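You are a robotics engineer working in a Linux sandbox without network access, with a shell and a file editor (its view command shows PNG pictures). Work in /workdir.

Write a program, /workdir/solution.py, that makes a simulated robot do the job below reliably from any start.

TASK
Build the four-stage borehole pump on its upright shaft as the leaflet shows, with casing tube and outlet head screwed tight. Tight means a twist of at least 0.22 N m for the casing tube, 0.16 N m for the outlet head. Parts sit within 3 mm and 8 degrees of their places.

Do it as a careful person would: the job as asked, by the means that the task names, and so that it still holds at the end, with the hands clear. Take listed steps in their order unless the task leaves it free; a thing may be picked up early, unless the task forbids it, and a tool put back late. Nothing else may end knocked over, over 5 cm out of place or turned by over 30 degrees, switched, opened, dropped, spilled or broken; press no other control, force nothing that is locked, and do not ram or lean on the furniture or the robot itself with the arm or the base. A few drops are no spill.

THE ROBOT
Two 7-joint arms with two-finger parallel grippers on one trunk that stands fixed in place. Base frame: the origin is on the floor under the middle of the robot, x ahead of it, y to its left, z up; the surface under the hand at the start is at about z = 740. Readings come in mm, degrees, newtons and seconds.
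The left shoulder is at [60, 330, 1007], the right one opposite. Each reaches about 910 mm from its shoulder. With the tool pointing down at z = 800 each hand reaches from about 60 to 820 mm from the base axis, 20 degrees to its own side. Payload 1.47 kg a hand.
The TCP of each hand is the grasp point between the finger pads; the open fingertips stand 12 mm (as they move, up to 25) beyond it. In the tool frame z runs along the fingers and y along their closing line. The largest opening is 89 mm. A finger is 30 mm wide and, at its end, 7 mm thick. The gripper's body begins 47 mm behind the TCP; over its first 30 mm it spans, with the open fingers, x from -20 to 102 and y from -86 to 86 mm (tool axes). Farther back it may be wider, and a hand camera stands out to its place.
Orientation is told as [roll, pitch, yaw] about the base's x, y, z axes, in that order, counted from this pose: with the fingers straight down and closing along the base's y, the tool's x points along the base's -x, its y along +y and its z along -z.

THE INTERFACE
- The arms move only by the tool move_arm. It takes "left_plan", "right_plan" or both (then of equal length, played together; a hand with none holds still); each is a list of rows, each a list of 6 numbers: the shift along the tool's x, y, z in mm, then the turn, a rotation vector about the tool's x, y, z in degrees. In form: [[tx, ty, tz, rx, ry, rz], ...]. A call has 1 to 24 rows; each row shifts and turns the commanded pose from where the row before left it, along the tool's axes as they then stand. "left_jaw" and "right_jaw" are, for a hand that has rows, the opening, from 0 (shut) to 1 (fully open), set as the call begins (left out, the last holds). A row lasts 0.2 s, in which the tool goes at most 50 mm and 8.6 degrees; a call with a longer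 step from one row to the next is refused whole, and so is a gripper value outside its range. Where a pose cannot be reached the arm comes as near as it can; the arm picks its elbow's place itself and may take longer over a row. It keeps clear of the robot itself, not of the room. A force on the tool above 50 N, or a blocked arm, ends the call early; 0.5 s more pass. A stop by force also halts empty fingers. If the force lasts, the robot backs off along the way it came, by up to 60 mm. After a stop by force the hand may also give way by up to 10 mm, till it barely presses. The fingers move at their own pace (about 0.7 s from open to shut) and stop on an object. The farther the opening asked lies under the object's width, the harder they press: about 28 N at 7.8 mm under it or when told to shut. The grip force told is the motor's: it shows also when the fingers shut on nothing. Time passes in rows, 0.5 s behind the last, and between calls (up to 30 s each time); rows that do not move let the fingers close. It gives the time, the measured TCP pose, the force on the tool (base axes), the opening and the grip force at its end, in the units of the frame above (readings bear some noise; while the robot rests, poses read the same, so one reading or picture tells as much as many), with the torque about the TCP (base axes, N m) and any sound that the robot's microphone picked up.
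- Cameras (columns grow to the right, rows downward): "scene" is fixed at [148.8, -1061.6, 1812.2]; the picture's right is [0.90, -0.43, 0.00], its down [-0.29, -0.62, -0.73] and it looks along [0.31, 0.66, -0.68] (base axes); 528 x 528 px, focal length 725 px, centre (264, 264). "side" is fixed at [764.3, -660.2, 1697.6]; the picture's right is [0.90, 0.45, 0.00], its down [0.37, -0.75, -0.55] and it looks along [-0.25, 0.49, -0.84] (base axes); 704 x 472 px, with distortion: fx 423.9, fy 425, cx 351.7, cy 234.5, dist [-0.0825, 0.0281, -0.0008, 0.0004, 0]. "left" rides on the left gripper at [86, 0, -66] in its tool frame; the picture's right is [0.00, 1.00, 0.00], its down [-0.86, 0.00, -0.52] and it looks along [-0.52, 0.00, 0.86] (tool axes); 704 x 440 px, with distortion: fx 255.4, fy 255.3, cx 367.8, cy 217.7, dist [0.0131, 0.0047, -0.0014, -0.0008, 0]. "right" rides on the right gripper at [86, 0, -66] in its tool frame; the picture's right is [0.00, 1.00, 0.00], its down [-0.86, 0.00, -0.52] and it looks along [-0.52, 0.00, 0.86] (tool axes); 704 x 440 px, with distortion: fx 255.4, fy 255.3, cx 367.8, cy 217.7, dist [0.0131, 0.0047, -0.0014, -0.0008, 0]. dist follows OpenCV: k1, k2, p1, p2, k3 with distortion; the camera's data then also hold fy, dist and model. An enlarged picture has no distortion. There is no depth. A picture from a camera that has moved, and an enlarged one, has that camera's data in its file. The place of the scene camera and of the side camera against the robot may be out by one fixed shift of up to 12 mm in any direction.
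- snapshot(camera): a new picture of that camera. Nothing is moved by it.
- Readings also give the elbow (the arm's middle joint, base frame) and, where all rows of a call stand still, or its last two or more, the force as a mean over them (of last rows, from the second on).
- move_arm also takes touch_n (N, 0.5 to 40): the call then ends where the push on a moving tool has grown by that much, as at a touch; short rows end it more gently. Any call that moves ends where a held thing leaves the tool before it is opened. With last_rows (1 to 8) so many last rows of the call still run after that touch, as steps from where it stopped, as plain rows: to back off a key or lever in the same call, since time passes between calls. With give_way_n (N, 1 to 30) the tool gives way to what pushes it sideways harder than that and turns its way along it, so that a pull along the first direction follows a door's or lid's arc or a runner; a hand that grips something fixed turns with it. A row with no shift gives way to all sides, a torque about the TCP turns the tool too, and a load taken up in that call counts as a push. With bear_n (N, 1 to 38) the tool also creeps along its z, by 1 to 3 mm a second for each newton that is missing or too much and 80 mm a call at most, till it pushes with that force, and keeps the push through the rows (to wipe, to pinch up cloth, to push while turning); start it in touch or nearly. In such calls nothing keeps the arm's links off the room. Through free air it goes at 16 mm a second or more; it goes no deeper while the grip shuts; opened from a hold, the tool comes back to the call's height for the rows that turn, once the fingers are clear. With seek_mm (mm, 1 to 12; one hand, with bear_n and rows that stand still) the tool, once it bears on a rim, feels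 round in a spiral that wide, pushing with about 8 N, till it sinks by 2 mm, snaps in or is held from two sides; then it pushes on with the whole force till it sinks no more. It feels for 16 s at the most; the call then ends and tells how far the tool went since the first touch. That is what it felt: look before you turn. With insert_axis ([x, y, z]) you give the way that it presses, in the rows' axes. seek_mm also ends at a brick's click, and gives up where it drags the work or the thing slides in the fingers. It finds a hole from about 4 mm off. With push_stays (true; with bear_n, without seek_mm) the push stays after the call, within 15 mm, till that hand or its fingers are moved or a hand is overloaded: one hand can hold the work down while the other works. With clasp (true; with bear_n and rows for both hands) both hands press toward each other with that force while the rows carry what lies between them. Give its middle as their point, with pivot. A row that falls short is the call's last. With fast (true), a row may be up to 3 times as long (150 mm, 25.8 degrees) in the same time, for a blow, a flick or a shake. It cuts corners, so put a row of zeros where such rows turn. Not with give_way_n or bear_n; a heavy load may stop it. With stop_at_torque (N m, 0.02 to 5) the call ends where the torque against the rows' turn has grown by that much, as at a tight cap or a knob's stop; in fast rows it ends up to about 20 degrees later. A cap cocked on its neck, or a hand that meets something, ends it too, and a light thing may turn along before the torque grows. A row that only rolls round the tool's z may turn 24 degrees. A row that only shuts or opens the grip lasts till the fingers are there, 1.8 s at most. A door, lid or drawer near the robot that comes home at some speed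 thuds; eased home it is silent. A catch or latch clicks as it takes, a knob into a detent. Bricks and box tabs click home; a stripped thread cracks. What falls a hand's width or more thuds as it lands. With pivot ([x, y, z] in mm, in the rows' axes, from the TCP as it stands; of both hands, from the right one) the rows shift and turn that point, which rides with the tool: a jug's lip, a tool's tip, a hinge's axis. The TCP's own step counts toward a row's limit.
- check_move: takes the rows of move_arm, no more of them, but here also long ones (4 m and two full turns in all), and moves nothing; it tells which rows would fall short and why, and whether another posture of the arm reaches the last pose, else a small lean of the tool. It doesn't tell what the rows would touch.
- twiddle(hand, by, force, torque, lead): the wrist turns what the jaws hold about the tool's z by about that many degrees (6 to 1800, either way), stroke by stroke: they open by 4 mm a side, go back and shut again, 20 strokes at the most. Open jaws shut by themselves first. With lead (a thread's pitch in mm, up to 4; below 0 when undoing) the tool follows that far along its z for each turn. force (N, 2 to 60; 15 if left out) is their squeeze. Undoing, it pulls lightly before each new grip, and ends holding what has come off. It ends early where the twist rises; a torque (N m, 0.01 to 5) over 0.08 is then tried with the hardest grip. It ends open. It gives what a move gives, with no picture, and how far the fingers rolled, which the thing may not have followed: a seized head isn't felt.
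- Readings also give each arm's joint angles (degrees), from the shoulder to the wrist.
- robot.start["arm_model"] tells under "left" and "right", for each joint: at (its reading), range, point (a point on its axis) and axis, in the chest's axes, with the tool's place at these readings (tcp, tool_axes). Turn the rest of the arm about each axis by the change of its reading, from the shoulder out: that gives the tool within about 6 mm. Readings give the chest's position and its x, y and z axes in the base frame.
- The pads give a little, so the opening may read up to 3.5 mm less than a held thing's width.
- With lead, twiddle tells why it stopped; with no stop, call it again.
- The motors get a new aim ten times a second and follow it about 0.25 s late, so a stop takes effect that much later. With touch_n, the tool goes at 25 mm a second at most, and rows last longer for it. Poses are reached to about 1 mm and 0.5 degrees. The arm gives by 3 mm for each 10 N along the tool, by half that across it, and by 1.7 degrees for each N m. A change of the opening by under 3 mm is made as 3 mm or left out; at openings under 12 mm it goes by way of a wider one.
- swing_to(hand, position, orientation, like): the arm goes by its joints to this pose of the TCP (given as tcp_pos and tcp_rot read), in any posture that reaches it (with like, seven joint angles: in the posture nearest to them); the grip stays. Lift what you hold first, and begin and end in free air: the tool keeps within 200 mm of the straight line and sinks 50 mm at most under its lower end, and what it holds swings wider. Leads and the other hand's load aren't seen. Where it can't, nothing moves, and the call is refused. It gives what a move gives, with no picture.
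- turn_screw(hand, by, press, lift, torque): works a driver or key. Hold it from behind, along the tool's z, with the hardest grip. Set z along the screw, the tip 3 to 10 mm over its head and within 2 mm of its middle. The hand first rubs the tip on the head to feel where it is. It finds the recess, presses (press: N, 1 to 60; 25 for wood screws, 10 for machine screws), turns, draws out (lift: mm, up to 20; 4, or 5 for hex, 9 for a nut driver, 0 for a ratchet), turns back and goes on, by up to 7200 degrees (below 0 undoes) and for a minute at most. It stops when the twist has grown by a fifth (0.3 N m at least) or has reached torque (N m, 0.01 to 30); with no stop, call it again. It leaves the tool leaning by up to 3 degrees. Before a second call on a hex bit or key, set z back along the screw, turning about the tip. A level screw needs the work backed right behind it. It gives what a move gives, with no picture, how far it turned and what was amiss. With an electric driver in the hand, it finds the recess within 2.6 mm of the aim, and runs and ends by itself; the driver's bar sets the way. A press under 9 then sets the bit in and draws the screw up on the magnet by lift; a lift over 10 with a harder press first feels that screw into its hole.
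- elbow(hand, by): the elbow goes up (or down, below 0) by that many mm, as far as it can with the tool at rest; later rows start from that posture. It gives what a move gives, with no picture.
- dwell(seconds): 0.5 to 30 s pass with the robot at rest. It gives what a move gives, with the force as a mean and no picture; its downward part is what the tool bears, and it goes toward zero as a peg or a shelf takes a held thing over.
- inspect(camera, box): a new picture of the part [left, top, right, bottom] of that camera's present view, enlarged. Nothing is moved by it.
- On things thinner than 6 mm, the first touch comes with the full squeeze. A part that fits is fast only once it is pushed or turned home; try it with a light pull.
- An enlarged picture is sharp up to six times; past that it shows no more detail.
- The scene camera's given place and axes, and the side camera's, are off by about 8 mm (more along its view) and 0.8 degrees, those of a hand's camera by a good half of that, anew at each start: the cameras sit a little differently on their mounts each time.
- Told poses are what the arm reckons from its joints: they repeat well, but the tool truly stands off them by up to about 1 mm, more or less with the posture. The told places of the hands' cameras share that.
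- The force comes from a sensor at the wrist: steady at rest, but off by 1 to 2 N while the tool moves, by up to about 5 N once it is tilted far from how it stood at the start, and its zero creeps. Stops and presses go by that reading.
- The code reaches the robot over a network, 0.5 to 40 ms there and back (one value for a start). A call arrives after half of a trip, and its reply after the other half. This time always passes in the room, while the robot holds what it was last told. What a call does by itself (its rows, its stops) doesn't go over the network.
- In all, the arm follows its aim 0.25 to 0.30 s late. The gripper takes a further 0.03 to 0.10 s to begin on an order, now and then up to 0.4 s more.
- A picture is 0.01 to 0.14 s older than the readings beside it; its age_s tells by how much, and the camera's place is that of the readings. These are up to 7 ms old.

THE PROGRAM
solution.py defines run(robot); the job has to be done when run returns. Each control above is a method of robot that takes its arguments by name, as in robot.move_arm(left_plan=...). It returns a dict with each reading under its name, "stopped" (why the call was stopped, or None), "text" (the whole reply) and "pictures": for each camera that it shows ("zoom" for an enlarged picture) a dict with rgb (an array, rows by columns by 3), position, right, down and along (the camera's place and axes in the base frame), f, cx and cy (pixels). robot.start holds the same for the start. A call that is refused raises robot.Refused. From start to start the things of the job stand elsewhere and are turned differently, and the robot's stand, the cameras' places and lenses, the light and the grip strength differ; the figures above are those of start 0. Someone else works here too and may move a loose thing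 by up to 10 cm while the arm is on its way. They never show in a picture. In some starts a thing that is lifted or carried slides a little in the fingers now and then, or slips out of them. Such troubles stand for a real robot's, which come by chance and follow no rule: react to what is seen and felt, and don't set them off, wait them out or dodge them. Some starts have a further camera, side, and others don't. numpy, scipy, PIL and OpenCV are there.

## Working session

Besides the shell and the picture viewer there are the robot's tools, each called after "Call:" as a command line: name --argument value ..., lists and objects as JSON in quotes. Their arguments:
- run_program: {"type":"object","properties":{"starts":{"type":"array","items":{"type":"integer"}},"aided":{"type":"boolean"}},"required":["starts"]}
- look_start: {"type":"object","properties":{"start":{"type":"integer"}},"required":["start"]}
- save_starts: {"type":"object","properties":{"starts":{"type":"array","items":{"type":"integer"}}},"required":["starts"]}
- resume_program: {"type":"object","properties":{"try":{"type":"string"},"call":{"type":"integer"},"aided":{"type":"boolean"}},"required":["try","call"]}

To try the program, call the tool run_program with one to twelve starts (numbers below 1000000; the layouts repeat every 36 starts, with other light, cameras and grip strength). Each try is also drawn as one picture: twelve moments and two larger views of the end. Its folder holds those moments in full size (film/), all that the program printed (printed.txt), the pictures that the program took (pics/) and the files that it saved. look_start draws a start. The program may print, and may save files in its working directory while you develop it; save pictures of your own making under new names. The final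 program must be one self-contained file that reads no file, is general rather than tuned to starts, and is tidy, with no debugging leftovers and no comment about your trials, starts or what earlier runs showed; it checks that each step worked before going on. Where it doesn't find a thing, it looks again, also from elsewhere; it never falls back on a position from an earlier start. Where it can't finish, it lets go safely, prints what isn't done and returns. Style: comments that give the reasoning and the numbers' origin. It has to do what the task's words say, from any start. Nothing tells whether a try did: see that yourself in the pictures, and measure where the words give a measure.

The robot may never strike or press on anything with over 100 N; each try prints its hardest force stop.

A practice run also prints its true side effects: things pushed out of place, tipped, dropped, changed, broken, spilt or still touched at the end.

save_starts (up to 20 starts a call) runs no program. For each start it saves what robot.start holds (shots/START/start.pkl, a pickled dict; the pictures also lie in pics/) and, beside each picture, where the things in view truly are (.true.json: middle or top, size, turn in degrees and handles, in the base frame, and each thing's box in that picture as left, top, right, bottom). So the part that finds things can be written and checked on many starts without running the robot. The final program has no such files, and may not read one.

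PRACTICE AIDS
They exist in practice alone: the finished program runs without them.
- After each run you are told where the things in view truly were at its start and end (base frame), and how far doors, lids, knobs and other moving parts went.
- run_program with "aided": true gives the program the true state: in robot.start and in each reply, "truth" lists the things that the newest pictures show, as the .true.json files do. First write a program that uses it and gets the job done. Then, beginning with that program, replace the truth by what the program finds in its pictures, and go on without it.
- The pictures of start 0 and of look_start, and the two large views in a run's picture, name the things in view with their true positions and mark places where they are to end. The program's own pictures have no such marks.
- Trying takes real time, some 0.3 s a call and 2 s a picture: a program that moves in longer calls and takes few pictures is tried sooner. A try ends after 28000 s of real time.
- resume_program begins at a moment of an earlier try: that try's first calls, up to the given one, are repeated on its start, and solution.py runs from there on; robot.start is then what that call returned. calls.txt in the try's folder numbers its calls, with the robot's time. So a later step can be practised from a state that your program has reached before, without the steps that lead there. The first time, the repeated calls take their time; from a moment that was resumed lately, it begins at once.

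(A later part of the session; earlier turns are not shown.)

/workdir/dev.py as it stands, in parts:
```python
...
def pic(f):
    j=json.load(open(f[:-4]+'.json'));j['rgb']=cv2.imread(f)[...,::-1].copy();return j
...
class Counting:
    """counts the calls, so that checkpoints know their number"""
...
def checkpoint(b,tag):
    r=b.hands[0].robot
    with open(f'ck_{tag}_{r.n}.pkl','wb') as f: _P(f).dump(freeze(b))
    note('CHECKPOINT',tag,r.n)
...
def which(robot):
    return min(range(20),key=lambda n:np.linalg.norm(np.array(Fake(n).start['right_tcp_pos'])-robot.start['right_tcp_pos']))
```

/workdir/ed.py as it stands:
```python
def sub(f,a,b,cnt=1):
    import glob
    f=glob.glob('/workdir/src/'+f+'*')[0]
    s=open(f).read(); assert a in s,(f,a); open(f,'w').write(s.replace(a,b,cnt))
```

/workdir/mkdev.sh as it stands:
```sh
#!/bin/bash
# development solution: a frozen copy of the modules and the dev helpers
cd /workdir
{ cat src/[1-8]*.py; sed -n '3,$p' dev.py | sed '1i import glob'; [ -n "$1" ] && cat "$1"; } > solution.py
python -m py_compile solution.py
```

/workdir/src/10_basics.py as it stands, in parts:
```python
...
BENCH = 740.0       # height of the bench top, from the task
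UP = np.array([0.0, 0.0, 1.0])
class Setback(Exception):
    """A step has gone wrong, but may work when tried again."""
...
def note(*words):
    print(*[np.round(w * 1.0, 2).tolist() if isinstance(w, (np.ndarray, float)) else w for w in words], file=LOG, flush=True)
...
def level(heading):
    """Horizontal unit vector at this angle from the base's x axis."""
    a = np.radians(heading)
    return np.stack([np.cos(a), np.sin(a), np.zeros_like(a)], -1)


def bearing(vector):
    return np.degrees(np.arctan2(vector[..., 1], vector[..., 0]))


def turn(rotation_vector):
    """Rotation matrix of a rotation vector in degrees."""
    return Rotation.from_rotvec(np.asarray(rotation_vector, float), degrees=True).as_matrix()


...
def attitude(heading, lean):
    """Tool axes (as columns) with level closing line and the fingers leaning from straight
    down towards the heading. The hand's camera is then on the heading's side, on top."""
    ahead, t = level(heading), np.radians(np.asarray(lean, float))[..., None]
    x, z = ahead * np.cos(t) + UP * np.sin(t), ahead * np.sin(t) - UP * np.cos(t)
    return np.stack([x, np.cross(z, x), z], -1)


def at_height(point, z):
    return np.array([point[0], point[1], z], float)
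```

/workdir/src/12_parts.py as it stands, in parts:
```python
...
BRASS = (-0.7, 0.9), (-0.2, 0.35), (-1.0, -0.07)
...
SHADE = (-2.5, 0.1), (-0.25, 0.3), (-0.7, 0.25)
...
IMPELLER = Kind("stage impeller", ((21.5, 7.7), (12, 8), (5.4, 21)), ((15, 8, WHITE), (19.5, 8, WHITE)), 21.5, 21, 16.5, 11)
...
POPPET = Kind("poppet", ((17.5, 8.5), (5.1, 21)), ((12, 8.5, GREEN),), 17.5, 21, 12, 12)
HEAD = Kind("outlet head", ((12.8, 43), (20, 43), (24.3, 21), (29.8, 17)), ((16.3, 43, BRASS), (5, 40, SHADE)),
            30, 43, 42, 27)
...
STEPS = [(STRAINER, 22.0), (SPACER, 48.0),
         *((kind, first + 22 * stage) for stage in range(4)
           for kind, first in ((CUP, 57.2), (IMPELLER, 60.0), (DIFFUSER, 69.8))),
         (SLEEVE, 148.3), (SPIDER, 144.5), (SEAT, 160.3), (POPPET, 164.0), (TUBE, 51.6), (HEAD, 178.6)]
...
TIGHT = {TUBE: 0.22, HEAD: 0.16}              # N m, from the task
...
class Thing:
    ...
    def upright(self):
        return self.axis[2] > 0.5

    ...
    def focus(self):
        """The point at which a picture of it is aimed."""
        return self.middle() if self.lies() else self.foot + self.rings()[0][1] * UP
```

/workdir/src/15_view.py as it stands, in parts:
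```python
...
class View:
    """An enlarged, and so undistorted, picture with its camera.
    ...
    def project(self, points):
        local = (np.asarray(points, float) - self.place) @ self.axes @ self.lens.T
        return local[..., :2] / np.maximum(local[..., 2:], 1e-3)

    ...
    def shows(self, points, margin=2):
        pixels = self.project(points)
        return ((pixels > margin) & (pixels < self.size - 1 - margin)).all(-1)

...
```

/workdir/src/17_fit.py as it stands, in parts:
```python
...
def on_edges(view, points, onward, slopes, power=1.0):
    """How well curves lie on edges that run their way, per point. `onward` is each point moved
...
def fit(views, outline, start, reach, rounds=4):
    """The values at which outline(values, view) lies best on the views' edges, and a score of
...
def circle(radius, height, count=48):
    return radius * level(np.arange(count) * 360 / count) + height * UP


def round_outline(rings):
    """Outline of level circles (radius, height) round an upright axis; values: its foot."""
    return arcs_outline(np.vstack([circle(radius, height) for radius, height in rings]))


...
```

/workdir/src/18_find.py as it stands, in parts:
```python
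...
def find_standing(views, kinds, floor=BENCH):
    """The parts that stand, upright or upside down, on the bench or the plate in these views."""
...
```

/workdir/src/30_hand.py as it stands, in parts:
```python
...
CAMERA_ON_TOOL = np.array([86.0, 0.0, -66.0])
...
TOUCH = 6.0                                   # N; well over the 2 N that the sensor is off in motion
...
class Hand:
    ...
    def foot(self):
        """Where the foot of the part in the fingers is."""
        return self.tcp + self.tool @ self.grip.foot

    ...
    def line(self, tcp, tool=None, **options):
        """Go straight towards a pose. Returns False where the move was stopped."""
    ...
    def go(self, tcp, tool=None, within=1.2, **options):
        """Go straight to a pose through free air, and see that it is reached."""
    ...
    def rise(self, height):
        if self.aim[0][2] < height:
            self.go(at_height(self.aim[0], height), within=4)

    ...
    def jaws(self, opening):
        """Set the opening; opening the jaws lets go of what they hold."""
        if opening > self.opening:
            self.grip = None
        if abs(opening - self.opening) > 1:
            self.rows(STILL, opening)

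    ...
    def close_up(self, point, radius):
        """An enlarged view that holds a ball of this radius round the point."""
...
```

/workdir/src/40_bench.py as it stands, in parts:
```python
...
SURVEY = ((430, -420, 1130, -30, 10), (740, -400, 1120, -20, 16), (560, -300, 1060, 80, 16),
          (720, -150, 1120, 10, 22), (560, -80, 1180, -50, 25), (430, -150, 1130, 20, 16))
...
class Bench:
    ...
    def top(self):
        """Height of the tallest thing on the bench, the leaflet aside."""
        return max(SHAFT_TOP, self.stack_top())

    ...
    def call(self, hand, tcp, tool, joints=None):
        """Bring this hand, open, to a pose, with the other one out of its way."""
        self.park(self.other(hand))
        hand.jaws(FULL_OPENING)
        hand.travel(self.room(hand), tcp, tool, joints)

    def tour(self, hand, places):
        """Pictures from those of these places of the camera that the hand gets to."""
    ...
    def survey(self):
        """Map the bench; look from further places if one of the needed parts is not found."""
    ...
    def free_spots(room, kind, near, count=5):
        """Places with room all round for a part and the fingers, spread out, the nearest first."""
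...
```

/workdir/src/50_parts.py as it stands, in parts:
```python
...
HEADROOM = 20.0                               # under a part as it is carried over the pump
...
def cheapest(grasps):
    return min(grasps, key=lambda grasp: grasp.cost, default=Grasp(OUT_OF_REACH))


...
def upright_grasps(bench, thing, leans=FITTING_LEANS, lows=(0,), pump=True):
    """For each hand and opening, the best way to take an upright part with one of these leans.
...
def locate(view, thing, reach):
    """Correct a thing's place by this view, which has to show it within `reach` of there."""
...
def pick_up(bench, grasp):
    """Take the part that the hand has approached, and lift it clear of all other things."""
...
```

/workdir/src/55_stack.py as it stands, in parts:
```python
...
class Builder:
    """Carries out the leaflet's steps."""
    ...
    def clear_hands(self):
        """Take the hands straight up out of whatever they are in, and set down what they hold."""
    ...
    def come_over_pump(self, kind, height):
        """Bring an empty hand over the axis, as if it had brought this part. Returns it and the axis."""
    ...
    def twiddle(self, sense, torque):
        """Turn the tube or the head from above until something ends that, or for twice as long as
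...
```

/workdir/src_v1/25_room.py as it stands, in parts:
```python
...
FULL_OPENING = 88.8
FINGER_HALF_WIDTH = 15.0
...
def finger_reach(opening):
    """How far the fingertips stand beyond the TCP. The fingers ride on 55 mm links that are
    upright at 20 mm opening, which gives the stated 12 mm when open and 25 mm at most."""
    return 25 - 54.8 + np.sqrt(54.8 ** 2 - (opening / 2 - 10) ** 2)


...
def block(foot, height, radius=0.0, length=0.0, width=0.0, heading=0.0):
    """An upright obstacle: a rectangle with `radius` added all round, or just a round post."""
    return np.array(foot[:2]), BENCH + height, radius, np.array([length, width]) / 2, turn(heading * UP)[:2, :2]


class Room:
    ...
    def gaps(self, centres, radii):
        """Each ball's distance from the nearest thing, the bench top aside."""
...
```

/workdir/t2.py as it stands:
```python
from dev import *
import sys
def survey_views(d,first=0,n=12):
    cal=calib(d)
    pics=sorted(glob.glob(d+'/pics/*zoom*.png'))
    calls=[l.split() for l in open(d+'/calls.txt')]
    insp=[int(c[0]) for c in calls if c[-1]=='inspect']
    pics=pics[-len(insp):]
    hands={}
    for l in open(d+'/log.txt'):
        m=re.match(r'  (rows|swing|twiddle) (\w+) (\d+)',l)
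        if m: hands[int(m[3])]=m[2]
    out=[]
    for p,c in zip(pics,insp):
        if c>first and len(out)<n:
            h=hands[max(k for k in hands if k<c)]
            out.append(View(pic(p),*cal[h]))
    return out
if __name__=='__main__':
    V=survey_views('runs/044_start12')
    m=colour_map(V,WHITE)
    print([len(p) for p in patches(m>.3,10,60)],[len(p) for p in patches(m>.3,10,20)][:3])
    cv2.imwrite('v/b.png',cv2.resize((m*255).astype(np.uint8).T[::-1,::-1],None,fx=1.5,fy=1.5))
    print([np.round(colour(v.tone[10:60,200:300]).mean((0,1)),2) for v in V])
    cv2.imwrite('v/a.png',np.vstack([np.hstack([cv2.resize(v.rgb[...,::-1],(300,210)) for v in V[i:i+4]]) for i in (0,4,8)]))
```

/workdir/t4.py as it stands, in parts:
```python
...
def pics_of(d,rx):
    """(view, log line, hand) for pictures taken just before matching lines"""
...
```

View /workdir/runs/045_start12/film.png

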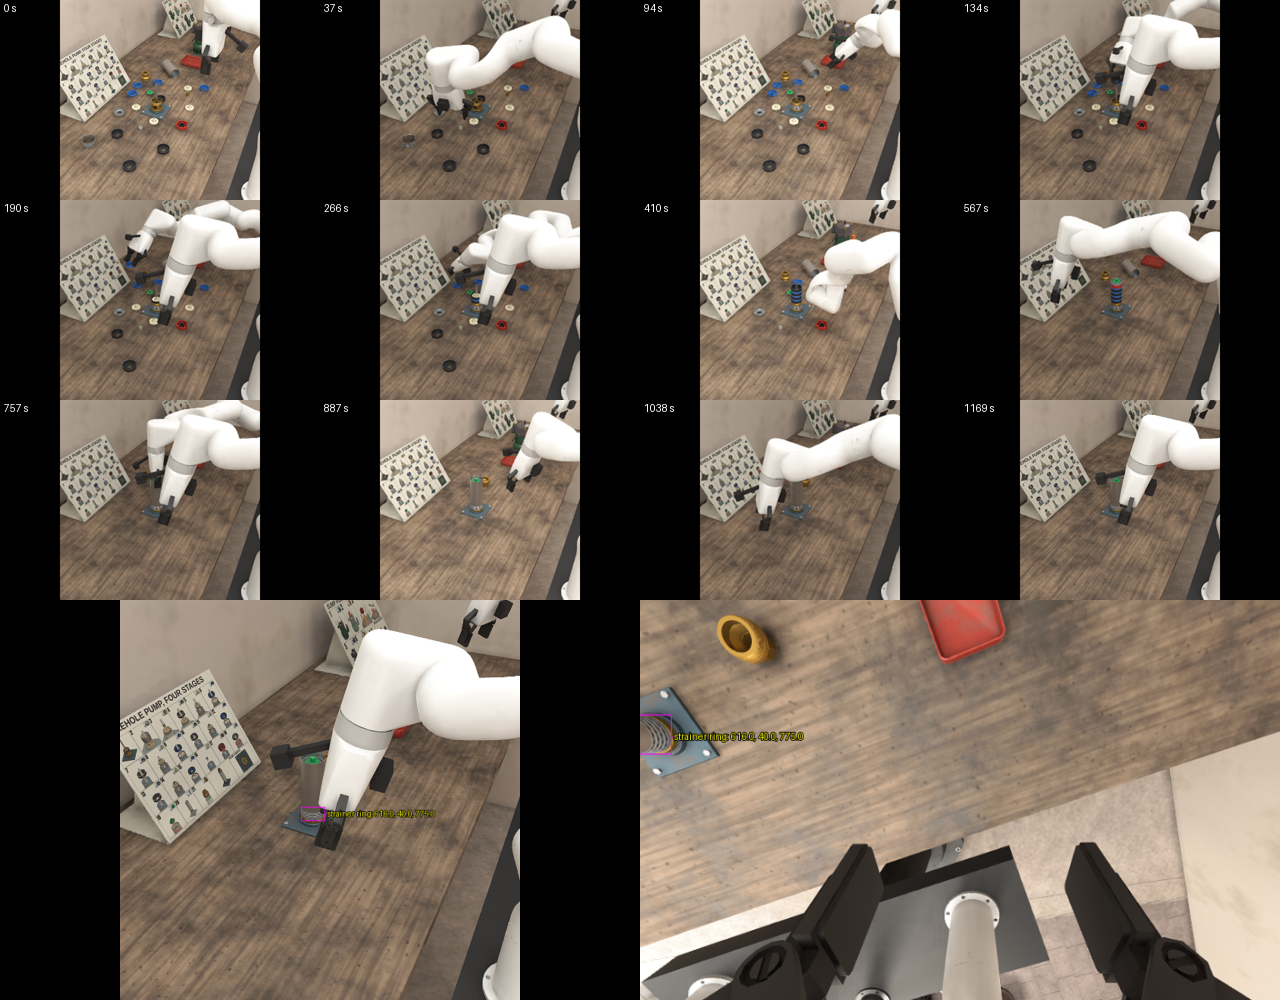

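```bash
cd /workdir; grep -h "^DROP" runs/04[01]*/log.txt | grep -E "impeller|poppet|head|strainer" | cut -c1-120; grep -h -B3 "^LOST" runs/045*/log.txt | grep -E "rows|LOST" | cut -c1-130; cat > t7.py <<'E'
from t4 import *
P=pics_of('runs/045_start12','^  located')
ims=[cv2.resize(cv2.imread(p[0]),(470,294)) for p in P[-12:]]
cv2.imwrite('v/a.png',np.vstack([np.hstack(ims[i:i+4]) for i in (0,4,8)]))
for p in P[-12:]: print(p[0][-16:],p[2:])
E
python t7.py
```

```text
DROP strainer ring 0 62 [400.0, -340.0, 740.0] ([340.0, -353.0, 753.0], 0, -54.0)
DROP stage impeller 25 234 [520.0, -220.0, 740.0] ([495.0, -259.0, 750.0], 0, 43.0)
DROP outlet head 0 285 [620.0, -300.0, 740.0] None
DROP strainer ring 0 55 [460.0, 160.0, 740.0] ([376.0, 156.0, 753.0], 0, -130.0)
DROP poppet 10 193 [480.0, 200.0, 740.0] None
DROP stage impeller 25 224 [700.0, -300.0, 740.0] ([735.0, -245.0, 750.0], 0, -106.0)
DROP stage impeller 0 270 [700.0, -120.0, 740.0] ([718.0, -163.0, 750.0], 0, -173.0)
DROP stage impeller 0 178 [500.0, -180.0, 740.0] ([513.0, -252.0, 750.0], 0, -144.0)
DROP poppet 10 192 [520.0, 240.0, 740.0] None
DROP outlet head 0 242 [640.0, 320.0, 740.0] None
DROP stage impeller 0 258 [660.0, -220.0, 740.0] ([678.0, -146.0, 750.0], 0, 111.0)
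DROP strainer ring 10 41 [620.0, 160.0, 740.0] ([640.0, 109.0, 753.0], 180, 23.0)
DROP stage impeller 0 179 [520.0, 120.0, 740.0] ([551.0, 128.0, 750.0], 0, -149.0)
DROP stage impeller 0 239 [460.0, -300.0, 740.0] ([458.0, -323.0, 750.0], 0, 52.0)
DROP poppet 0 268 [700.0, -360.0, 740.0] None
  rows left 371 537.7 1 {} tcp [605.5, 37.1, 966.0] err [0.31, 0.71, -0.3] j [62, 18, -28, 108, -46, 42, 92] F [-0.9, 0.2, 0.1] w 
LOST left [605.5, 37.1, 966.0] 0.0
  rows right 484 799.7 6 {} tcp [809.0, -216.6, 1000.4] err [0.29, 0.24, 0.5] j [-12, 46, 21, 62, 28, 54, -73] F [0.4, -0.1, 0.1] 
LOST right [809.0, -216.6, 1000.4] 0.0
  rows right 109 192.1 5 {} tcp [489.3, 259.9, 887.6] err [0.44, 0.24, -60.36] j [78, 47, -23, 77, -34, 43, 87] F [0.1, 0.1, 0.1] 
LOST right [489.3, 259.9, 887.6] 0.0
  rows left 384 578.4 6 {} tcp [609.3, 74.6, 947.1] err [48.14, 35.81, 0.9] j [-15, 21, 33, 108, 44, 45, -97] F [0.5, -1.0, -0.4] 
LOST left [609.3, 74.6, 947.1] 0.0
  rows right 328 476.2 8 {} tcp [481.5, -38.7, 948.7] err [-51.64, 63.09, 1.1] j [18, 9, -8, 131, -93, -37, 57] F [0.1, -0.9, -0.3
LOST right [481.5, -38.7, 948.7] 0.0
  rows right 449 737.7 5 {} tcp [678.7, -206.5, 1002.4] err [0.23, 0.3, 0.45] j [-26, 25, 30, 93, 37, 58, -93] F [0.1, 0.1, -4.5] 
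  rows right 450 739.2 4 {} tcp [678.4, -207.4, 867.1] err [-0.07, -0.6, 0.45] j [-24, 35, 30, 100, 39, 44, -104] F [0.4, -0.4, -0
LOST right [678.4, -207.4, 867.1] 0.0
  rows left 503 960.1 6 {} tcp [392.8, -64.5, 1015.4] err [0.29, 0.36, -24.26] j [82, 24, -12, 92, -47, 95, 124] F [0.0, -1.2, 0.0
LOST left [392.8, -64.5, 1015.4] 0.0
ics/527_zoom.png ('located [-0.3, 0.15, 0.0] 0.84 True', array([ 812.84, -210.35,  783.  ]), 46.0)
ics/531_zoom.png ('located [0.79, -0.25, 0.0] 0.74 True', array([ 812.54, -210.2 ,  783.  ]), 40.0)
ics/566_zoom.png ('located [-2.0, 7.78, 0.0] 0.67 True', array([ 679.88, -202.08,  783.  ]), 46.0)
ics/570_zoom.png ('located [0.59, -0.54, 0.0] 0.47 False', array([ 677.88, -194.3 ,  783.  ]), 40.0)
ics/602_zoom.png ('located [4.07, -3.56, 0.0] 0.6 True', array([ 673.5 , -189.71,  783.  ]), 46.0)
ics/606_zoom.png ('located [1.63, -0.79, 0.0] 0.43 False', array([ 677.57, -193.27,  783.  ]), 40.0)
ics/730_zoom.png ('located [3.48, -4.89, 0.0] 0.65 True', array([ 674.5 , -188.89,  783.  ]), 46.0)
ics/734_zoom.png ('located [0.0, -0.15, 0.0] 0.55 True', array([ 677.98, -193.78,  783.  ]), 40.0)
ics/768_zoom.png ('located [-2.15, 7.26, 0.0] 0.62 True', array([ 680.4 , -201.59,  783.  ]), 46.0)
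ics/772_zoom.png ('located [0.35, 0.59, 0.0] 0.55 True', array([ 678.25, -194.33,  783.  ]), 40.0)
ics/807_zoom.png ('located [4.15, -3.7, 0.0] 0.6 True', array([ 673.5 , -189.48,  783.  ]), 46.0)
ics/811_zoom.png ('located [0.69, -1.19, 0.0] 0.42 False', array([ 677.65, -193.19,  783.  ]), 40.0)
```

View /workdir/v/a.png

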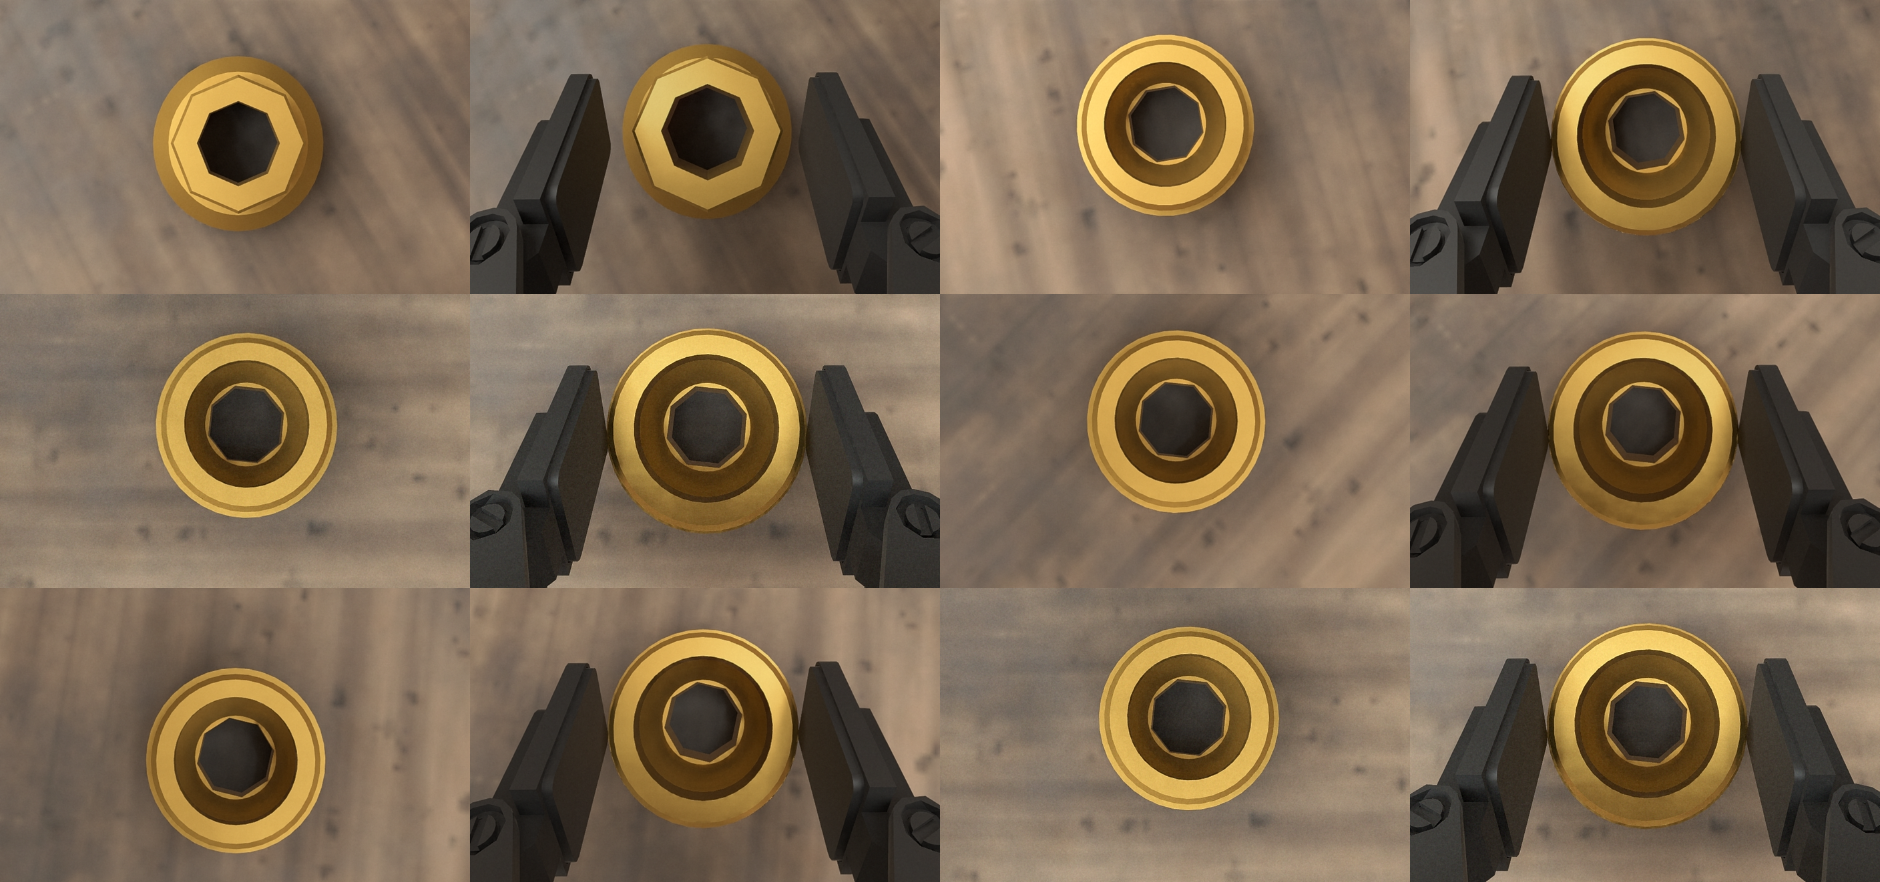

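```bash
cd /workdir; n=$(grep -n "^REJECT" runs/045_start2/log.txt | head -1 | cut -d: -f1); tail -n +$n runs/045_start2/log.txt | grep -v -E "^  (picture|leaflet)|^    " | awk '/^MAP/{s=0} {print}' | grep -n -B7 "SETBACK" | cut -c1-175 | head -60; grep -h "faces" runs/045*/log.txt | awk '{print $2-$3, $2}' | sort -n | sed -n '1,6p;$p'
```

```text
22-  rows right 441 888.5 4 {'touch_n': 12.0} tcp [563.8, 87.2, 1053.5] err [-1.4, -0.9, -11.5] j [34, 53, 25, 24, -20, 104, -165] F [0.3, 1.0, -2.1] w 59.1  
23-  rows right 442 889.5 1 {} tcp [563.4, 85.1, 1059.9] err [-1.8, -3.0, -20.15] j [34, 52, 19, 25, -15, 104, -166] F [-0.1, 0.5, -2.7] w 59.1  
24-  rows right 443 890.5 2 {} tcp [563.4, 85.0, 1059.6] err [-1.8, -3.1, -20.45] j [34, 52, 19, 25, -15, 104, -166] F [-0.3, 0.5, -3.0] w 59.1  
25-  rows right 444 891.2 1 {} tcp [562.6, 84.7, 1061.8] err [-2.6, -3.4, -18.25] j [35, 52, 19, 24, -15, 105, -166] F [0.0, 0.8, -2.6] w 59.1  
26-  rows right 445 892.2 2 {} tcp [562.6, 84.8, 1062.0] err [-2.6, -3.3, -18.05] j [35, 52, 19, 24, -15, 105, -166] F [0.0, 0.5, -2.8] w 59.1  
27-  rows right 446 893.2 1 {} tcp [562.1, 84.5, 1062.5] err [-3.1, -3.6, -17.55] j [35, 52, 19, 24, -15, 105, -166] F [0.0, 0.4, -2.7] w 59.1  
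28-  rows right 447 894.1 2 {} tcp [562.1, 84.5, 1062.3] err [-3.1, -3.6, -17.75] j [35, 52, 19, 24, -15, 105, -166] F [-0.1, 0.3, -2.8] w 59.1  
29:SETBACK take off the casing tube the arm does not reach
30-  rows right 448 894.9 1 {} tcp [560.8, 83.6, 1065.5] err [-1.3, -0.9, -14.65] j [35, 50, 17, 27, -13, 104, -166] F [0.1, 0.5, -2.7] w 59.1  
31-  rows right 449 895.9 2 {} tcp [560.7, 83.7, 1065.4] err [-1.4, -0.8, -14.75] j [35, 50, 17, 27, -13, 104, -166] F [0.2, 0.7, -2.6] w 59.1  
32-  rows right 450 896.7 1 {} tcp [560.8, 83.6, 1066.8] err [-1.3, -0.9, -13.35] j [35, 51, 16, 24, -13, 105, -167] F [0.0, 0.6, -2.6] w 59.1  
33-  rows right 451 897.6 2 {} tcp [560.8, 83.6, 1066.7] err [-1.3, -0.9, -13.45] j [35, 51, 16, 24, -13, 105, -167] F [0.0, 0.5, -2.9] w 59.1  
34-  rows right 452 898.4 1 {} tcp [560.0, 82.5, 1068.5] err [-2.1, -2.0, -11.65] j [36, 52, 16, 24, -12, 105, -167] F [0.3, 0.6, -2.5] w 59.1  
35-  rows right 453 899.4 2 {} tcp [560.1, 82.4, 1068.7] err [-2.0, -2.1, -11.45] j [36, 52, 16, 24, -12, 105, -167] F [0.0, 0.4, -2.3] w 59.1  
36:SETBACK fit the casing tube the arm does not reach
--
43-SET DOWN casing tube 1061.22 [660.0, -60.0, 740.0] 205.0 [-0.0, 0.0, -1.0]
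44-  rows right 460 907.9 16 {} tcp [622.8, -11.9, 1078.0] err [-36.58, 46.81, -2.0] j [30, 49, -1, 25, 1, 104, -101] F [-0.2, 0.4, -2.8] w 59.1  
45-  rows right 461 908.9 2 {} tcp [622.8, -11.6, 1077.2] err [-36.58, 47.11, -2.8] j [30, 49, -1, 25, 1, 104, -101] F [-0.2, 0.4, -2.7] w 59.1  
46-  rows right 462 909.9 6 {} tcp [631.2, -24.2, 1077.0] err [-28.18, 34.51, -3.0] j [28, 52, -2, 21, 2, 106, -92] F [0.2, 0.5, -2.8] w 59.1  
47-  rows right 463 910.8 2 {} tcp [631.1, -24.0, 1077.2] err [-28.28, 34.71, -2.8] j [28, 52, -2, 21, 2, 106, -92] F [0.1, 0.3, -2.6] w 59.1  
48-  rows right 464 911.6 4 {} tcp [633.3, -28.7, 1076.9] err [-26.08, 30.01, -3.1] j [28, 48, -1, 28, 1, 103, -88] F [0.3, 0.7, -2.7] w 59.1  
49-  rows right 465 912.6 2 {} tcp [633.5, -28.7, 1077.0] err [-25.88, 30.01, -3.0] j [28, 48, -1, 28, 1, 103, -88] F [0.1, 0.5, -2.8] w 59.1  
50:SETBACK fit the casing tube the arm does not reach
0.2 0.67
0.2 0.71
0.2 0.74
0.22 0.66
0.22 0.69
0.22 0.72
0.36 0.89
```

```bash
cd /workdir; n=$(grep -n "^REJECT" runs/045_start9/log.txt | head -1 | cut -d: -f1); tail -n +$((n-3)) runs/045_start9/log.txt | grep -v -E "^  (picture|leaflet|swing|rows|shut|located|EVENT|faces)" | cut -c1-160 | head -70
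```

```text
  held [-0.25, 0.0, -0.11] 0.75
PUT outlet head 178.6 -5.74
REJECT 1 the head finds no thread, so the tube is upside down
SET DOWN outlet head 27.58 [680.0, -200.0, 740.0] 205.3 [-0.0, 0.0, 1.0]
LOST right [678.4, -207.4, 867.1] 0.0
SETBACK fit the outlet head it slipped out of the fingers
MAP [564.5, -60.92, 740.0] (array([828.5, -32. , 740. ]), np.float64(0.0)) []
    outlet head [682.4, -202.49, 740.0] 0.82 [0.0, 0.0, 1.0]
  twiddle right 483 851.1 -720.0 tcp [564.9, -59.9, 917.5] err [0.4, 1.02, 4.2] j [21, 22, 8, 96, -3, 62, 0] F [0.9, -0.1, 0.0] w 75.1  
  twiddle right 484 903.4 -720.0 tcp [564.4, -61.1, 920.3] err [-0.5, -1.2, 2.8] j [-3, 27, 38, 95, -18, 65, -170] F [0.0, -0.5, 0.1] w 75.1  
  twiddle right 485 920.6 -180.0 tcp [565.1, -60.5, 924.8] err [0.7, 0.6, 4.5] j [-4, 26, 38, 95, -18, 65, -170] F [-0.1, -0.4, -2.7] w 59.3 it has come off its
SCREWED casing tube 1620.0 it has come off its thread and is still held
SET DOWN casing tube 32.87 [400.0, -60.0, 740.0] 205.0 [-0.0, 0.0, -1.0]
  stood [-0.47, -0.07, -5.7]
CHECKPOINT 18fi 494
TAKE casing tube [399.53, -60.07, 740.0] [-0.0, -0.0, -1.0] left heading 45.0 lean 60.0 75.5 4.78
LOST left [392.8, -64.5, 1015.4] 0.0
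SETBACK fit the casing tube it slipped out of the fingers
  ignored casing tube [564.8, -59.91, 740.0] 0.9
  ignored casing tube [564.76, -60.28, 745.0] 0.87
  lying casing tube 14 [308.67, -41.9, -12.04, 0.62] [329.04, 576.73, 0.0, 0.24] [305.71, 78.11, 92.21, 0.17] [384.73, 475.98, 91.03, 0.17] [294.32, 80.91, 93.2
MAP [564.5, -60.92, 740.0] (array([828.5, -32. , 740. ]), np.float64(0.0)) []
    outlet head [682.54, -202.81, 740.0] 0.82 [0.0, 0.0, 1.0]
    casing tube [308.67, -41.9, 740.0] 0.62 [0.98, -0.21, 0.0]
TAKE casing tube [308.67, -41.9, 740.0] [0.98, -0.21, 0.0] right heading -12.04 lean 30.0 75.5 4.65
  turned by 0.34
  turned by 0.19
SET DOWN casing tube 1.2 [400.0, -160.0, 740.0] 205.0 [-0.0, 0.0, 1.0]
  stood [-0.01, 0.72, 0.04]
TAKE casing tube [399.99, -159.28, 740.0] [0.0, 0.0, 1.0] left heading -7.5 lean 44.0 75.5 1.11
  carry 10.0 1.51
  held [0.49, 0.74, -0.33] 0.76
  rim [-0.1, -0.89, 0.0] 0.82
  axis left [-0.56, 0.93, 0.0] -30.0 0.81
  down True 0.85 [1.37, 0.51, 52.45]
PUT casing tube 51.6 0.85
  placed [0.3, 1.07, 0.0] 0.95
CHECKPOINT 19ti 564
  twiddle right 568 1116.7 720.0 tcp [564.8, -60.2, 915.3] err [0.3, 0.72, -2.3] j [47, 23, -22, 97, 10, 62, 166] F [-0.3, -0.6, -0.2] w 74.1  
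  twiddle right 569 1160.6 352.0 tcp [565.3, -59.6, 914.4] err [0.5, 0.6, -0.9] j [21, 22, 8, 97, -4, 60, -1] F [0.0, -0.5, -0.3] w 74.9 the twist at the wrist 
SCREWED casing tube 1072.0 the twist at the wrist rose to the torque asked for
CHECKPOINT 19fi 571
TAKE outlet head [682.54, -202.81, 740.0] [0.0, 0.0, 1.0] right heading 75.0 lean 44.0 58 1.15
SETBACK fit the outlet head something is in the fingers' way
MAP [564.5, -60.92, 740.0] (array([828.5, -32. , 740. ]), np.float64(0.0)) []
    outlet head [629.0, -195.49, 740.0] 0.83 [0.0, 0.0, 1.0]
TAKE outlet head [629.0, -195.49, 740.0] [0.0, 0.0, 1.0] left heading 7.5 lean 44.0 58 0.39
  carry 0.0 0.91
  held [-0.05, 1.63, -0.44] 0.7
  axis left [-0.11, 2.11, 0.0] -30.0 0.66
  down True -3.8 [0.36, -0.18, 174.8]
  held [-0.05, -0.44, -0.89] 0.71
PUT outlet head 178.6 -3.8
REJECT 1 the head finds no thread, so the tube is upside down
SET DOWN outlet head 27.12 [560.0, 100.0, 740.0] 205.3 [0.0, 0.0, 1.0]
  stood [-0.56, -1.07, -0.18]
CHECKPOINT 19ta 626
  twiddle right 630 1310.1 -720.0 tcp [565.0, -60.2, 916.5] err [0.5, 0.72, 3.2] j [21, 22, 9, 96, -3, 62, 0] F [-0.4, -0.7, -0.2] w 74.1  
  twiddle right 631 1346.2 -540.0 tcp [565.0, -60.2, 923.2] err [0.0, 0.0, 6.7] j [-3, 27, 38, 95, -18, 65, -171] F [-0.4, -0.5, -3.0] w 59.3 it has come off it
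SCREWED casing tube 1260.0 it has come off its thread and is still held
SET DOWN casing tube 32.03 [400.0, -60.0, 740.0] 205.0 [-0.0, 0.0, -1.0]
  stood [0.62, -0.2, -6.05]
CHECKPOINT 18fi 640
TAKE casing tube [400.62, -60.2, 740.0] [-0.0, -0.0, -1.0] left heading 45.0 lean 60.0 75.5 4.77
SET DOWN casing tube 2.35 [400.0, -60.0, 740.0] 205.0 [-0.71, -0.71, -0.0]
  stood [0.14, -0.13, -0.12]
TAKE casing tube [400.14, -60.13, 740.0] [-0.71, -0.71, 0.0] left heading 224.9 lean -22.0 75.5 6.62
  turned by -0.17
  turned by -0.08
SET DOWN casing tube 6.34 [400.0, -80.0, 740.0] 90.0 [-0.0, 0.0, 1.0]
```

```bash
cd /workdir; cat > t7.py <<'E'
from t4 import *
P=pics_of('runs/045_start12','^  located')[-10:]
V=[View(pic(p[0]),*p[1]) for p in P]
S=survey_views('runs/045_start12',487)
c=np.array([677.9,-193.8,740.])
S=[v for v in S if v.shows(c+circle(35,20)).all()];print(len(S))
best=max((fit(V,round_outline([(r,43)]),c,(2,2,3))+(r,) for r in np.arange(24,29,.5)),key=lambda t:t[1]);print(best)
R,Z=np.meshgrid(np.arange(10,32,.1),np.arange(0,50,.5))
def scan(V,foot):
    pts=foot+R.ravel()[:,None,None]*level(np.arange(0,360,5.))+Z.ravel()[:,None,None]*UP
    on=foot+R.ravel()[:,None,None]*level(np.arange(0,360,5.)+1)+Z.ravel()[:,None,None]*UP
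    return np.mean([on_edges(v,pts,on,v.slopes,.75).mean(-1) for v in V],0).reshape(R.shape)
for VV in (V,S):
    s=scan(VV,at_height(best[0],740))
    pk=np.argwhere((s==maximum_filter(s,(17,7)))&(s>.08))
    print([(round(R[i,j],1),Z[i,j],round(s[i,j],2)) for i,j in sorted(map(tuple,pk),key=lambda p:-s[p])[:9]])
ims=[]
for v in S:
    u,w=v.project(c+20*UP).astype(int);im=cv2.copyMakeBorder(v.rgb[...,::-1],60,60,60,60,0)[w:w+120,u:u+120];ims.append(cv2.resize(im,(360,360),interpolation=cv2.INTER_CUBIC))
cv2.imwrite('v/a.png',np.hstack(ims[:5]))
E
python t7.py | sed 's/np.float[0-9]*//g'
```

```text
3
(array([ 678.47, -193.9 ,  736.19]), (0.7962850118021272), (28.0))
[((13.1), (27.0), (0.51)), ((19.5), (44.0), (0.48)), ((29.3), (33.5), (0.36)), ((26.0), (47.0), (0.31)), ((28.9), (0.5), (0.2))]
[((19.7), (41.5), (0.75)), ((13.2), (20.5), (0.47)), ((11.6), (23.5), (0.47)), ((29.5), (25.5), (0.45)), ((29.4), (35.0), (0.44)), ((25.8), (42.0), (0.44)), ((27.1), (18.5), (0.4)), ((23.8), (24.5), (0.39)), ((24.2), (49.0), (0.37))]
```

View /workdir/v/a.png

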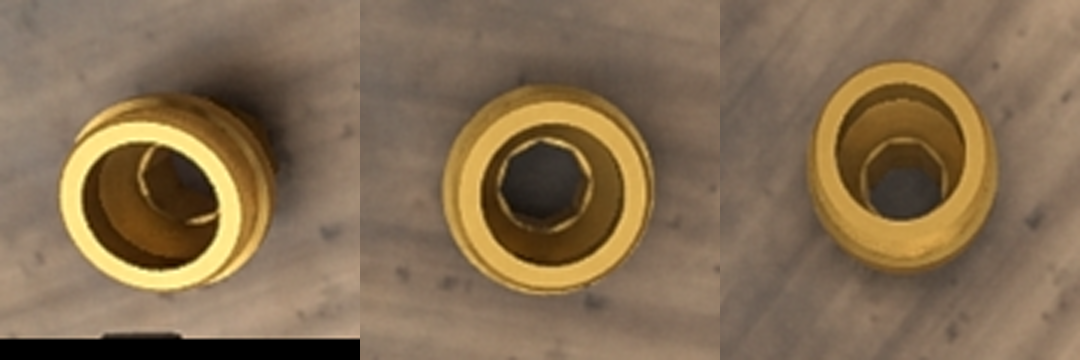

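```bash
cd /workdir; python - <<'E'
from ed import sub
sub('12','''((16.3, 43, BRASS), (5, 40, SHADE)),
            30, 43, 42, 27)''','''((20, 43, BRASS), (5, 40, SHADE)),
            30, 43, 42, 27, (), ((19.7, 42.5), (26.1, 42.5), (29.6, 35), (13.1, 22)))''')
sub('55','''        if kind in TIGHT:
            hand, _ = self.twiddle(-1, 3 * TIGHT[kind])
            height = dict(STEPS)[kind]
        else:
            hand, axis = self.come_over_pump(kind, height)
            tool = hand.aim[1]
            tcp = axis + (height + kind.low) * UP - tool @ [-FINGER_HALF_WIDTH, 0, finger_reach(kind.width)]
            hand.go(at_height(tcp, hand.aim[0][2]), opening=kind.width + 12)
            hand.line(tcp, touch_n=TOUCH)
''','''        if kind in TIGHT:
            self.twiddle(-1, 3 * TIGHT[kind])
            height = dict(STEPS)[kind]
        hand, axis = self.come_over_pump(kind, height)
        tool = hand.aim[1]
        tcp = axis + (height + kind.low) * UP - tool @ [-FINGER_HALF_WIDTH, 0, finger_reach(kind.width)]
        hand.go(at_height(tcp, hand.aim[0][2]), opening=kind.width + 12)
        hand.line(tcp, touch_n=TOUCH)
''')
sub('55','''        hand, turned = self.twiddle(1, TIGHT[kind] * 4 / 3)
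        tight = "rose to the torque" in (hand.stopped or "")
        if hand.stopped and not tight:
            raise Setback("the turning was stopped")
        hand.jaws(FULL_OPENING)
        hand.rise(hand.tcp[2] + 60)
        if not tight:''','''        turned, stopped = self.twiddle(1, TIGHT[kind] * 4 / 3)
        if stopped and "rose to the torque" not in stopped:
            raise Setback("the turning was stopped")
        if not stopped:''')
sub('55','''its thread can be. Returns the hand, and how far it has turned."""''','''its thread can be, and let go of it. Returns how far it has turned, and why that ended."""''')
sub('55','''            if hand.stopped:
                break
        note("SCREWED", kind.name, turned, hand.stopped)
        return hand, turned
''','''            if hand.stopped:
                break
        note("SCREWED", kind.name, turned, hand.stopped)
        hand.jaws(FULL_OPENING)
        hand.rise(hand.tcp[2] + 60)
        return turned, reply["stopped"]
''')
E
cat e3.py | head -50; cat e4.py; grep -n "^CHECKPOINT" runs/045_start12/log.txt | tail -8; grep -n "^CHECKPOINT" runs/045_start2/log.txt | tail -7
```

```text
def run(robot):
    n=which(robot)
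    robot=Counting(robot)
    b=Builder(robot);bench=b.bench
    needed=[k for k,_ in STEPS]
    bench.survey(needed)
    rng=np.random.default_rng(n)
    todo=[t for t in bench.things if t.kind is not TUBE]
    out=[]
    for t in todo:
        try:
            h=pick_up(bench,lambda:upright_grasps(bench,t))
            k=t.kind
            spot=bench.free_spots(bench.room(h),k,t.foot,3)[rng.integers(2)]
            d=level(rng.uniform(0,360))
            foot0=h.foot();off=h.tcp-foot0
            h.go(at_height(spot,foot0[2])-60*d+off,within=5)
            ax=level(rng.uniform(0,360))
            tilt=rng.choice([0,0,10,25])
            h.go(h.aim[0],turn(tilt*ax)@h.aim[1],within=8)
            h.grip=None
            h.line(h.aim[0]+120*d,turn(rng.uniform(-20,20)*UP)@h.aim[1],opening=k.width+6)
            h.jaws(FULL_OPENING)
            r=robot.dwell(seconds=2)
            tool=attitude(bearing(h.tool[:,1])+90,31)
            bench.call(h,spot+330*UP-tool@CAMERA_ON_TOOL,tool)
            r=robot.inspect(camera=h.name,box=[200,60,520,300])
            name=lambda x:x['name'].split()[-1]
            T=[x for x in r['truth'] if name(x)==k.name.split()[-1] and not any(np.linalg.norm(np.array(x['centre'][:2])-o.foot[:2])<4 for o in bench.things)]
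            T=min(T,key=lambda x:np.linalg.norm(np.array(x['centre'][:2])-spot[:2]),default=None)
            note('DROP',k.name,tilt,robot.n,spot,T and (T['centre'],T['tilt'],T['yaw']))
            bench.things.append(Thing(k,at_height(T['centre'] if T else spot,BENCH)))
        except (Setback,robot.Refused) as e:
            note('SKIP',t.kind.name,e)
            try: b.clear_hands()
            except Setback: pass
    for h in b.hands:
        bench.tour(h,SURVEY)
    checkpoint(b,'end')

def run(robot):
    b=resumed(robot,'/workdir/runs/031_start9/ck_19_443.pkl')
    finish(b)
461:CHECKPOINT 13fi 280
498:CHECKPOINT 14fi 303
526:CHECKPOINT 15fi 320
557:CHECKPOINT 16fi 339
587:CHECKPOINT 17fi 357
670:CHECKPOINT 18fi 436
723:CHECKPOINT 19ti 469
733:CHECKPOINT 19fi 476
611:CHECKPOINT 18fi 373
663:CHECKPOINT 19ti 405
672:CHECKPOINT 19fi 411
708:CHECKPOINT 19ta 433
843:CHECKPOINT 19ti 540
853:CHECKPOINT 19fi 547
883:CHECKPOINT 20ti 566
```

```bash
cd /workdir; python - <<'E'
from ed import sub
sub('55','(max(bench.top(), height + kind.height) + 2 * HEADROOM) * UP','(max(bench.top(), height + kind.height) + 2 * HEADROOM - kind.low) * UP')
E
cat > e7.py <<'E'

def run(robot):
    n=which(robot)
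    robot=Counting(robot)
    b=Builder(robot);bench=b.bench
    bench.survey()
    rng=np.random.default_rng(n+100)
    for k in [IMPELLER,POPPET,HEAD]*14:
        todo=[t for t in bench.things if t.kind is k and t.upright() and not hasattr(t,'bad')]
        if not todo: continue
        t=todo[rng.integers(len(todo))]
        try:
            g=cheapest(upright_grasps(bench,t));h=g.hand
            if g.cost>100: t.bad=1;note('HARD',k.name);continue
            bench.call(h,at_height(t.foot,BENCH+177)+g.offset,g.tool)
            locate(h.close_up(t.focus(),50),t,6)
            pick_up(bench,g)
            spot=bench.free_spots(bench.room(h),k,np.array([560,h.side*280,740]),3)[0]
            d=level(rng.uniform(0,360))
            foot0=h.foot();off=h.tcp-foot0
            h.go(at_height(spot,foot0[2])-40*d+off,turn(rng.uniform(0,20)*level(rng.uniform(0,360)))@h.aim[1],within=8)
            h.grip=None
            h.line(h.aim[0]+80*d,turn(rng.uniform(-20,20)*UP)@h.aim[1],opening=k.width+3)
            tool=attitude(bearing(h.tool[:,1])+90,31)
            bench.call(h,spot+400*UP-tool@CAMERA_ON_TOOL,tool)
            v=h.close_up(spot,200)
            room=bench.room()
            T=[x for x in find_standing([v],[k]) if room.gaps(x.foot+UP,k.radius)>-6 and x.score>.65]
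            note('DROP',k.name,robot.n,spot,*[np.r_[x.foot[:2]-spot[:2],x.axis[2],x.score] for x in T])
            bench.things+=T[:1]
            if not T: bench.trays.append(block(spot,40,110))
            bench.tried=[]
        except (Setback,robot.Refused) as e:
            note('SKIP',k.name,e);t.bad=1
            try: b.clear_hands()
            except Setback: pass
    note('TOUR',robot.n)
    for h in b.hands:
        bench.tour(h,SURVEY)
    checkpoint(b,'end')
E
./mkdev.sh e7.py
```

```text
(no output)
```

Call:
run_program --starts '[1,7]'

```text
start 1: the program ran to its end; ended at 322 s after 200 calls; force stops 0; side effects: none; picture: runs/046_start1/film.png
truly, at the start (base frame, mm): strainer ring middle [769.0, 168.0, 753.0], turned -165.0 degrees; thrust spacer middle [424.0, -100.0, 746.0], turned -156.0 degrees; stage cup middle [539.0, -60.0, 748.0], turned 16.0 degrees; stage impeller middle [455.0, -252.0, 750.0], turned -165.0 degrees; stage diffuser middle [690.0, -26.0, 746.0], turned -6.0 degrees; stage cup middle [663.0, 90.0, 748.0], turned -6.0 degrees; stage impeller middle [316.0, -144.0, 750.0], turned 72.0 degrees; stage diffuser middle [777.0, -315.0, 746.0], turned -16.0 degrees; stage cup middle [629.0, 244.0, 748.0], turned -131.0 degrees; stage impeller middle [660.0, -134.0, 750.0], turned -172.0 degrees; stage diffuser middle [770.0, -86.0, 746.0], turned -105.0 degrees; stage cup middle [518.0, 227.0, 748.0], turned -135.0 degrees; stage impeller middle [543.0, -186.0, 750.0], turned -14.0 degrees; stage diffuser middle [658.0, -242.0, 746.0], turned 127.0 degrees; bearing sleeve middle [407.0, 207.0, 745.0], turned 161.0 degrees; bearing spider middle [501.0, 133.0, 749.0], turned -23.0 degrees
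truly, at the end (base frame, mm): strainer ring middle [769.0, 168.0, 753.0], turned -165.0 degrees; thrust spacer middle [424.0, -100.0, 746.0], turned -156.0 degrees; stage cup middle [539.0, -60.0, 748.0], turned 16.0 degrees; stage impeller middle [484.0, 369.0, 753.0], turned 73.0 degrees; stage diffuser middle [690.0, -26.0, 746.0], turned -6.0 degrees; stage cup middle [663.0, 90.0, 748.0], turned -6.0 degrees; stage impeller middle [623.0, -399.0, 753.0], turned 34.0 degrees; stage diffuser middle [777.0, -315.0, 746.0], turned -16.0 degrees; stage cup middle [629.0, 244.0, 748.0], turned -131.0 degrees; stage impeller middle [441.0, -217.0, 753.0], turned -50.0 degrees; stage diffuser middle [770.0, -86.0, 746.0], turned -105.0 degrees; stage cup middle [518.0, 227.0, 748.0], turned -135.0 degrees; stage impeller middle [543.0, -186.0, 750.0], turned -14.0 degrees; stage diffuser middle [658.0, -242.0, 746.0], turned 127.0 degrees; bearing sleeve middle [407.0, 207.0, 745.0], turned 161.0 degrees; bearing spider middle [501.0, 133.0, 749.0], turned -23.0 degrees

start 7: the program ran to its end; ended at 422 s after 263 calls; force stops 0; side effects: none; picture: runs/046_start7/film.png
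truly, at the start (base frame, mm): strainer ring middle [747.0, 45.0, 753.0], turned 17.0 degrees; thrust spacer middle [496.0, 146.0, 746.0], turned 154.0 degrees; stage cup middle [583.0, 192.0, 748.0], turned -61.0 degrees; stage impeller middle [766.0, -381.0, 750.0], turned -140.0 degrees; stage diffuser middle [340.0, -277.0, 746.0], turned 53.0 degrees; stage cup middle [356.0, 101.0, 748.0], turned -4.0 degrees; stage impeller middle [400.0, -20.0, 750.0], turned 97.0 degrees; stage diffuser middle [599.0, -444.0, 746.0], turned 25.0 degrees; stage cup middle [706.0, 288.0, 748.0], turned 23.0 degrees; stage impeller middle [497.0, -172.0, 750.0], turned 81.0 degrees; stage diffuser middle [648.0, 77.0, 746.0], turned 87.0 degrees; stage cup middle [480.0, 315.0, 748.0], turned -61.0 degrees; stage impeller middle [387.0, -148.0, 750.0], turned 63.0 degrees; stage diffuser middle [661.0, -57.0, 746.0], turned 26.0 degrees; bearing sleeve middle [459.0, -25.0, 745.0], turned 155.0 degrees; bearing spider middle [688.0, 164.0, 749.0], turned 115.0 degrees
truly, at the end (base frame, mm): strainer ring middle [747.0, 45.0, 753.0], turned 17.0 degrees; thrust spacer middle [496.0, 146.0, 746.0], turned 154.0 degrees; stage cup middle [583.0, 192.0, 748.0], turned -61.0 degrees; stage impeller middle [528.0, -251.0, 750.0], turned -142.0 degrees; stage diffuser middle [340.0, -277.0, 746.0], turned 53.0 degrees; stage cup middle [356.0, 101.0, 748.0], turned -4.0 degrees; stage impeller middle [722.0, -373.0, 750.0], turned 109.0 degrees; stage diffuser middle [599.0, -444.0, 746.0], turned 25.0 degrees; stage cup middle [706.0, 288.0, 748.0], turned 23.0 degrees; stage impeller middle [546.0, 282.0, 750.0], turned 75.0 degrees; stage diffuser middle [648.0, 77.0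, 746.0], turned 87.0 degrees; stage cup middle [476.0, 307.0, 748.0], turned -54.0 degrees; stage impeller middle [665.0, 347.0, 750.0], turned 53.0 degrees; stage diffuser middle [661.0, -57.0, 746.0], turned 26.0 degrees; bearing sleeve middle [459.0, -25.0, 745.0], turned 155.0 degrees; bearing spider middle [688.0, 164.0, 749.0], turned 115.0 degrees
```

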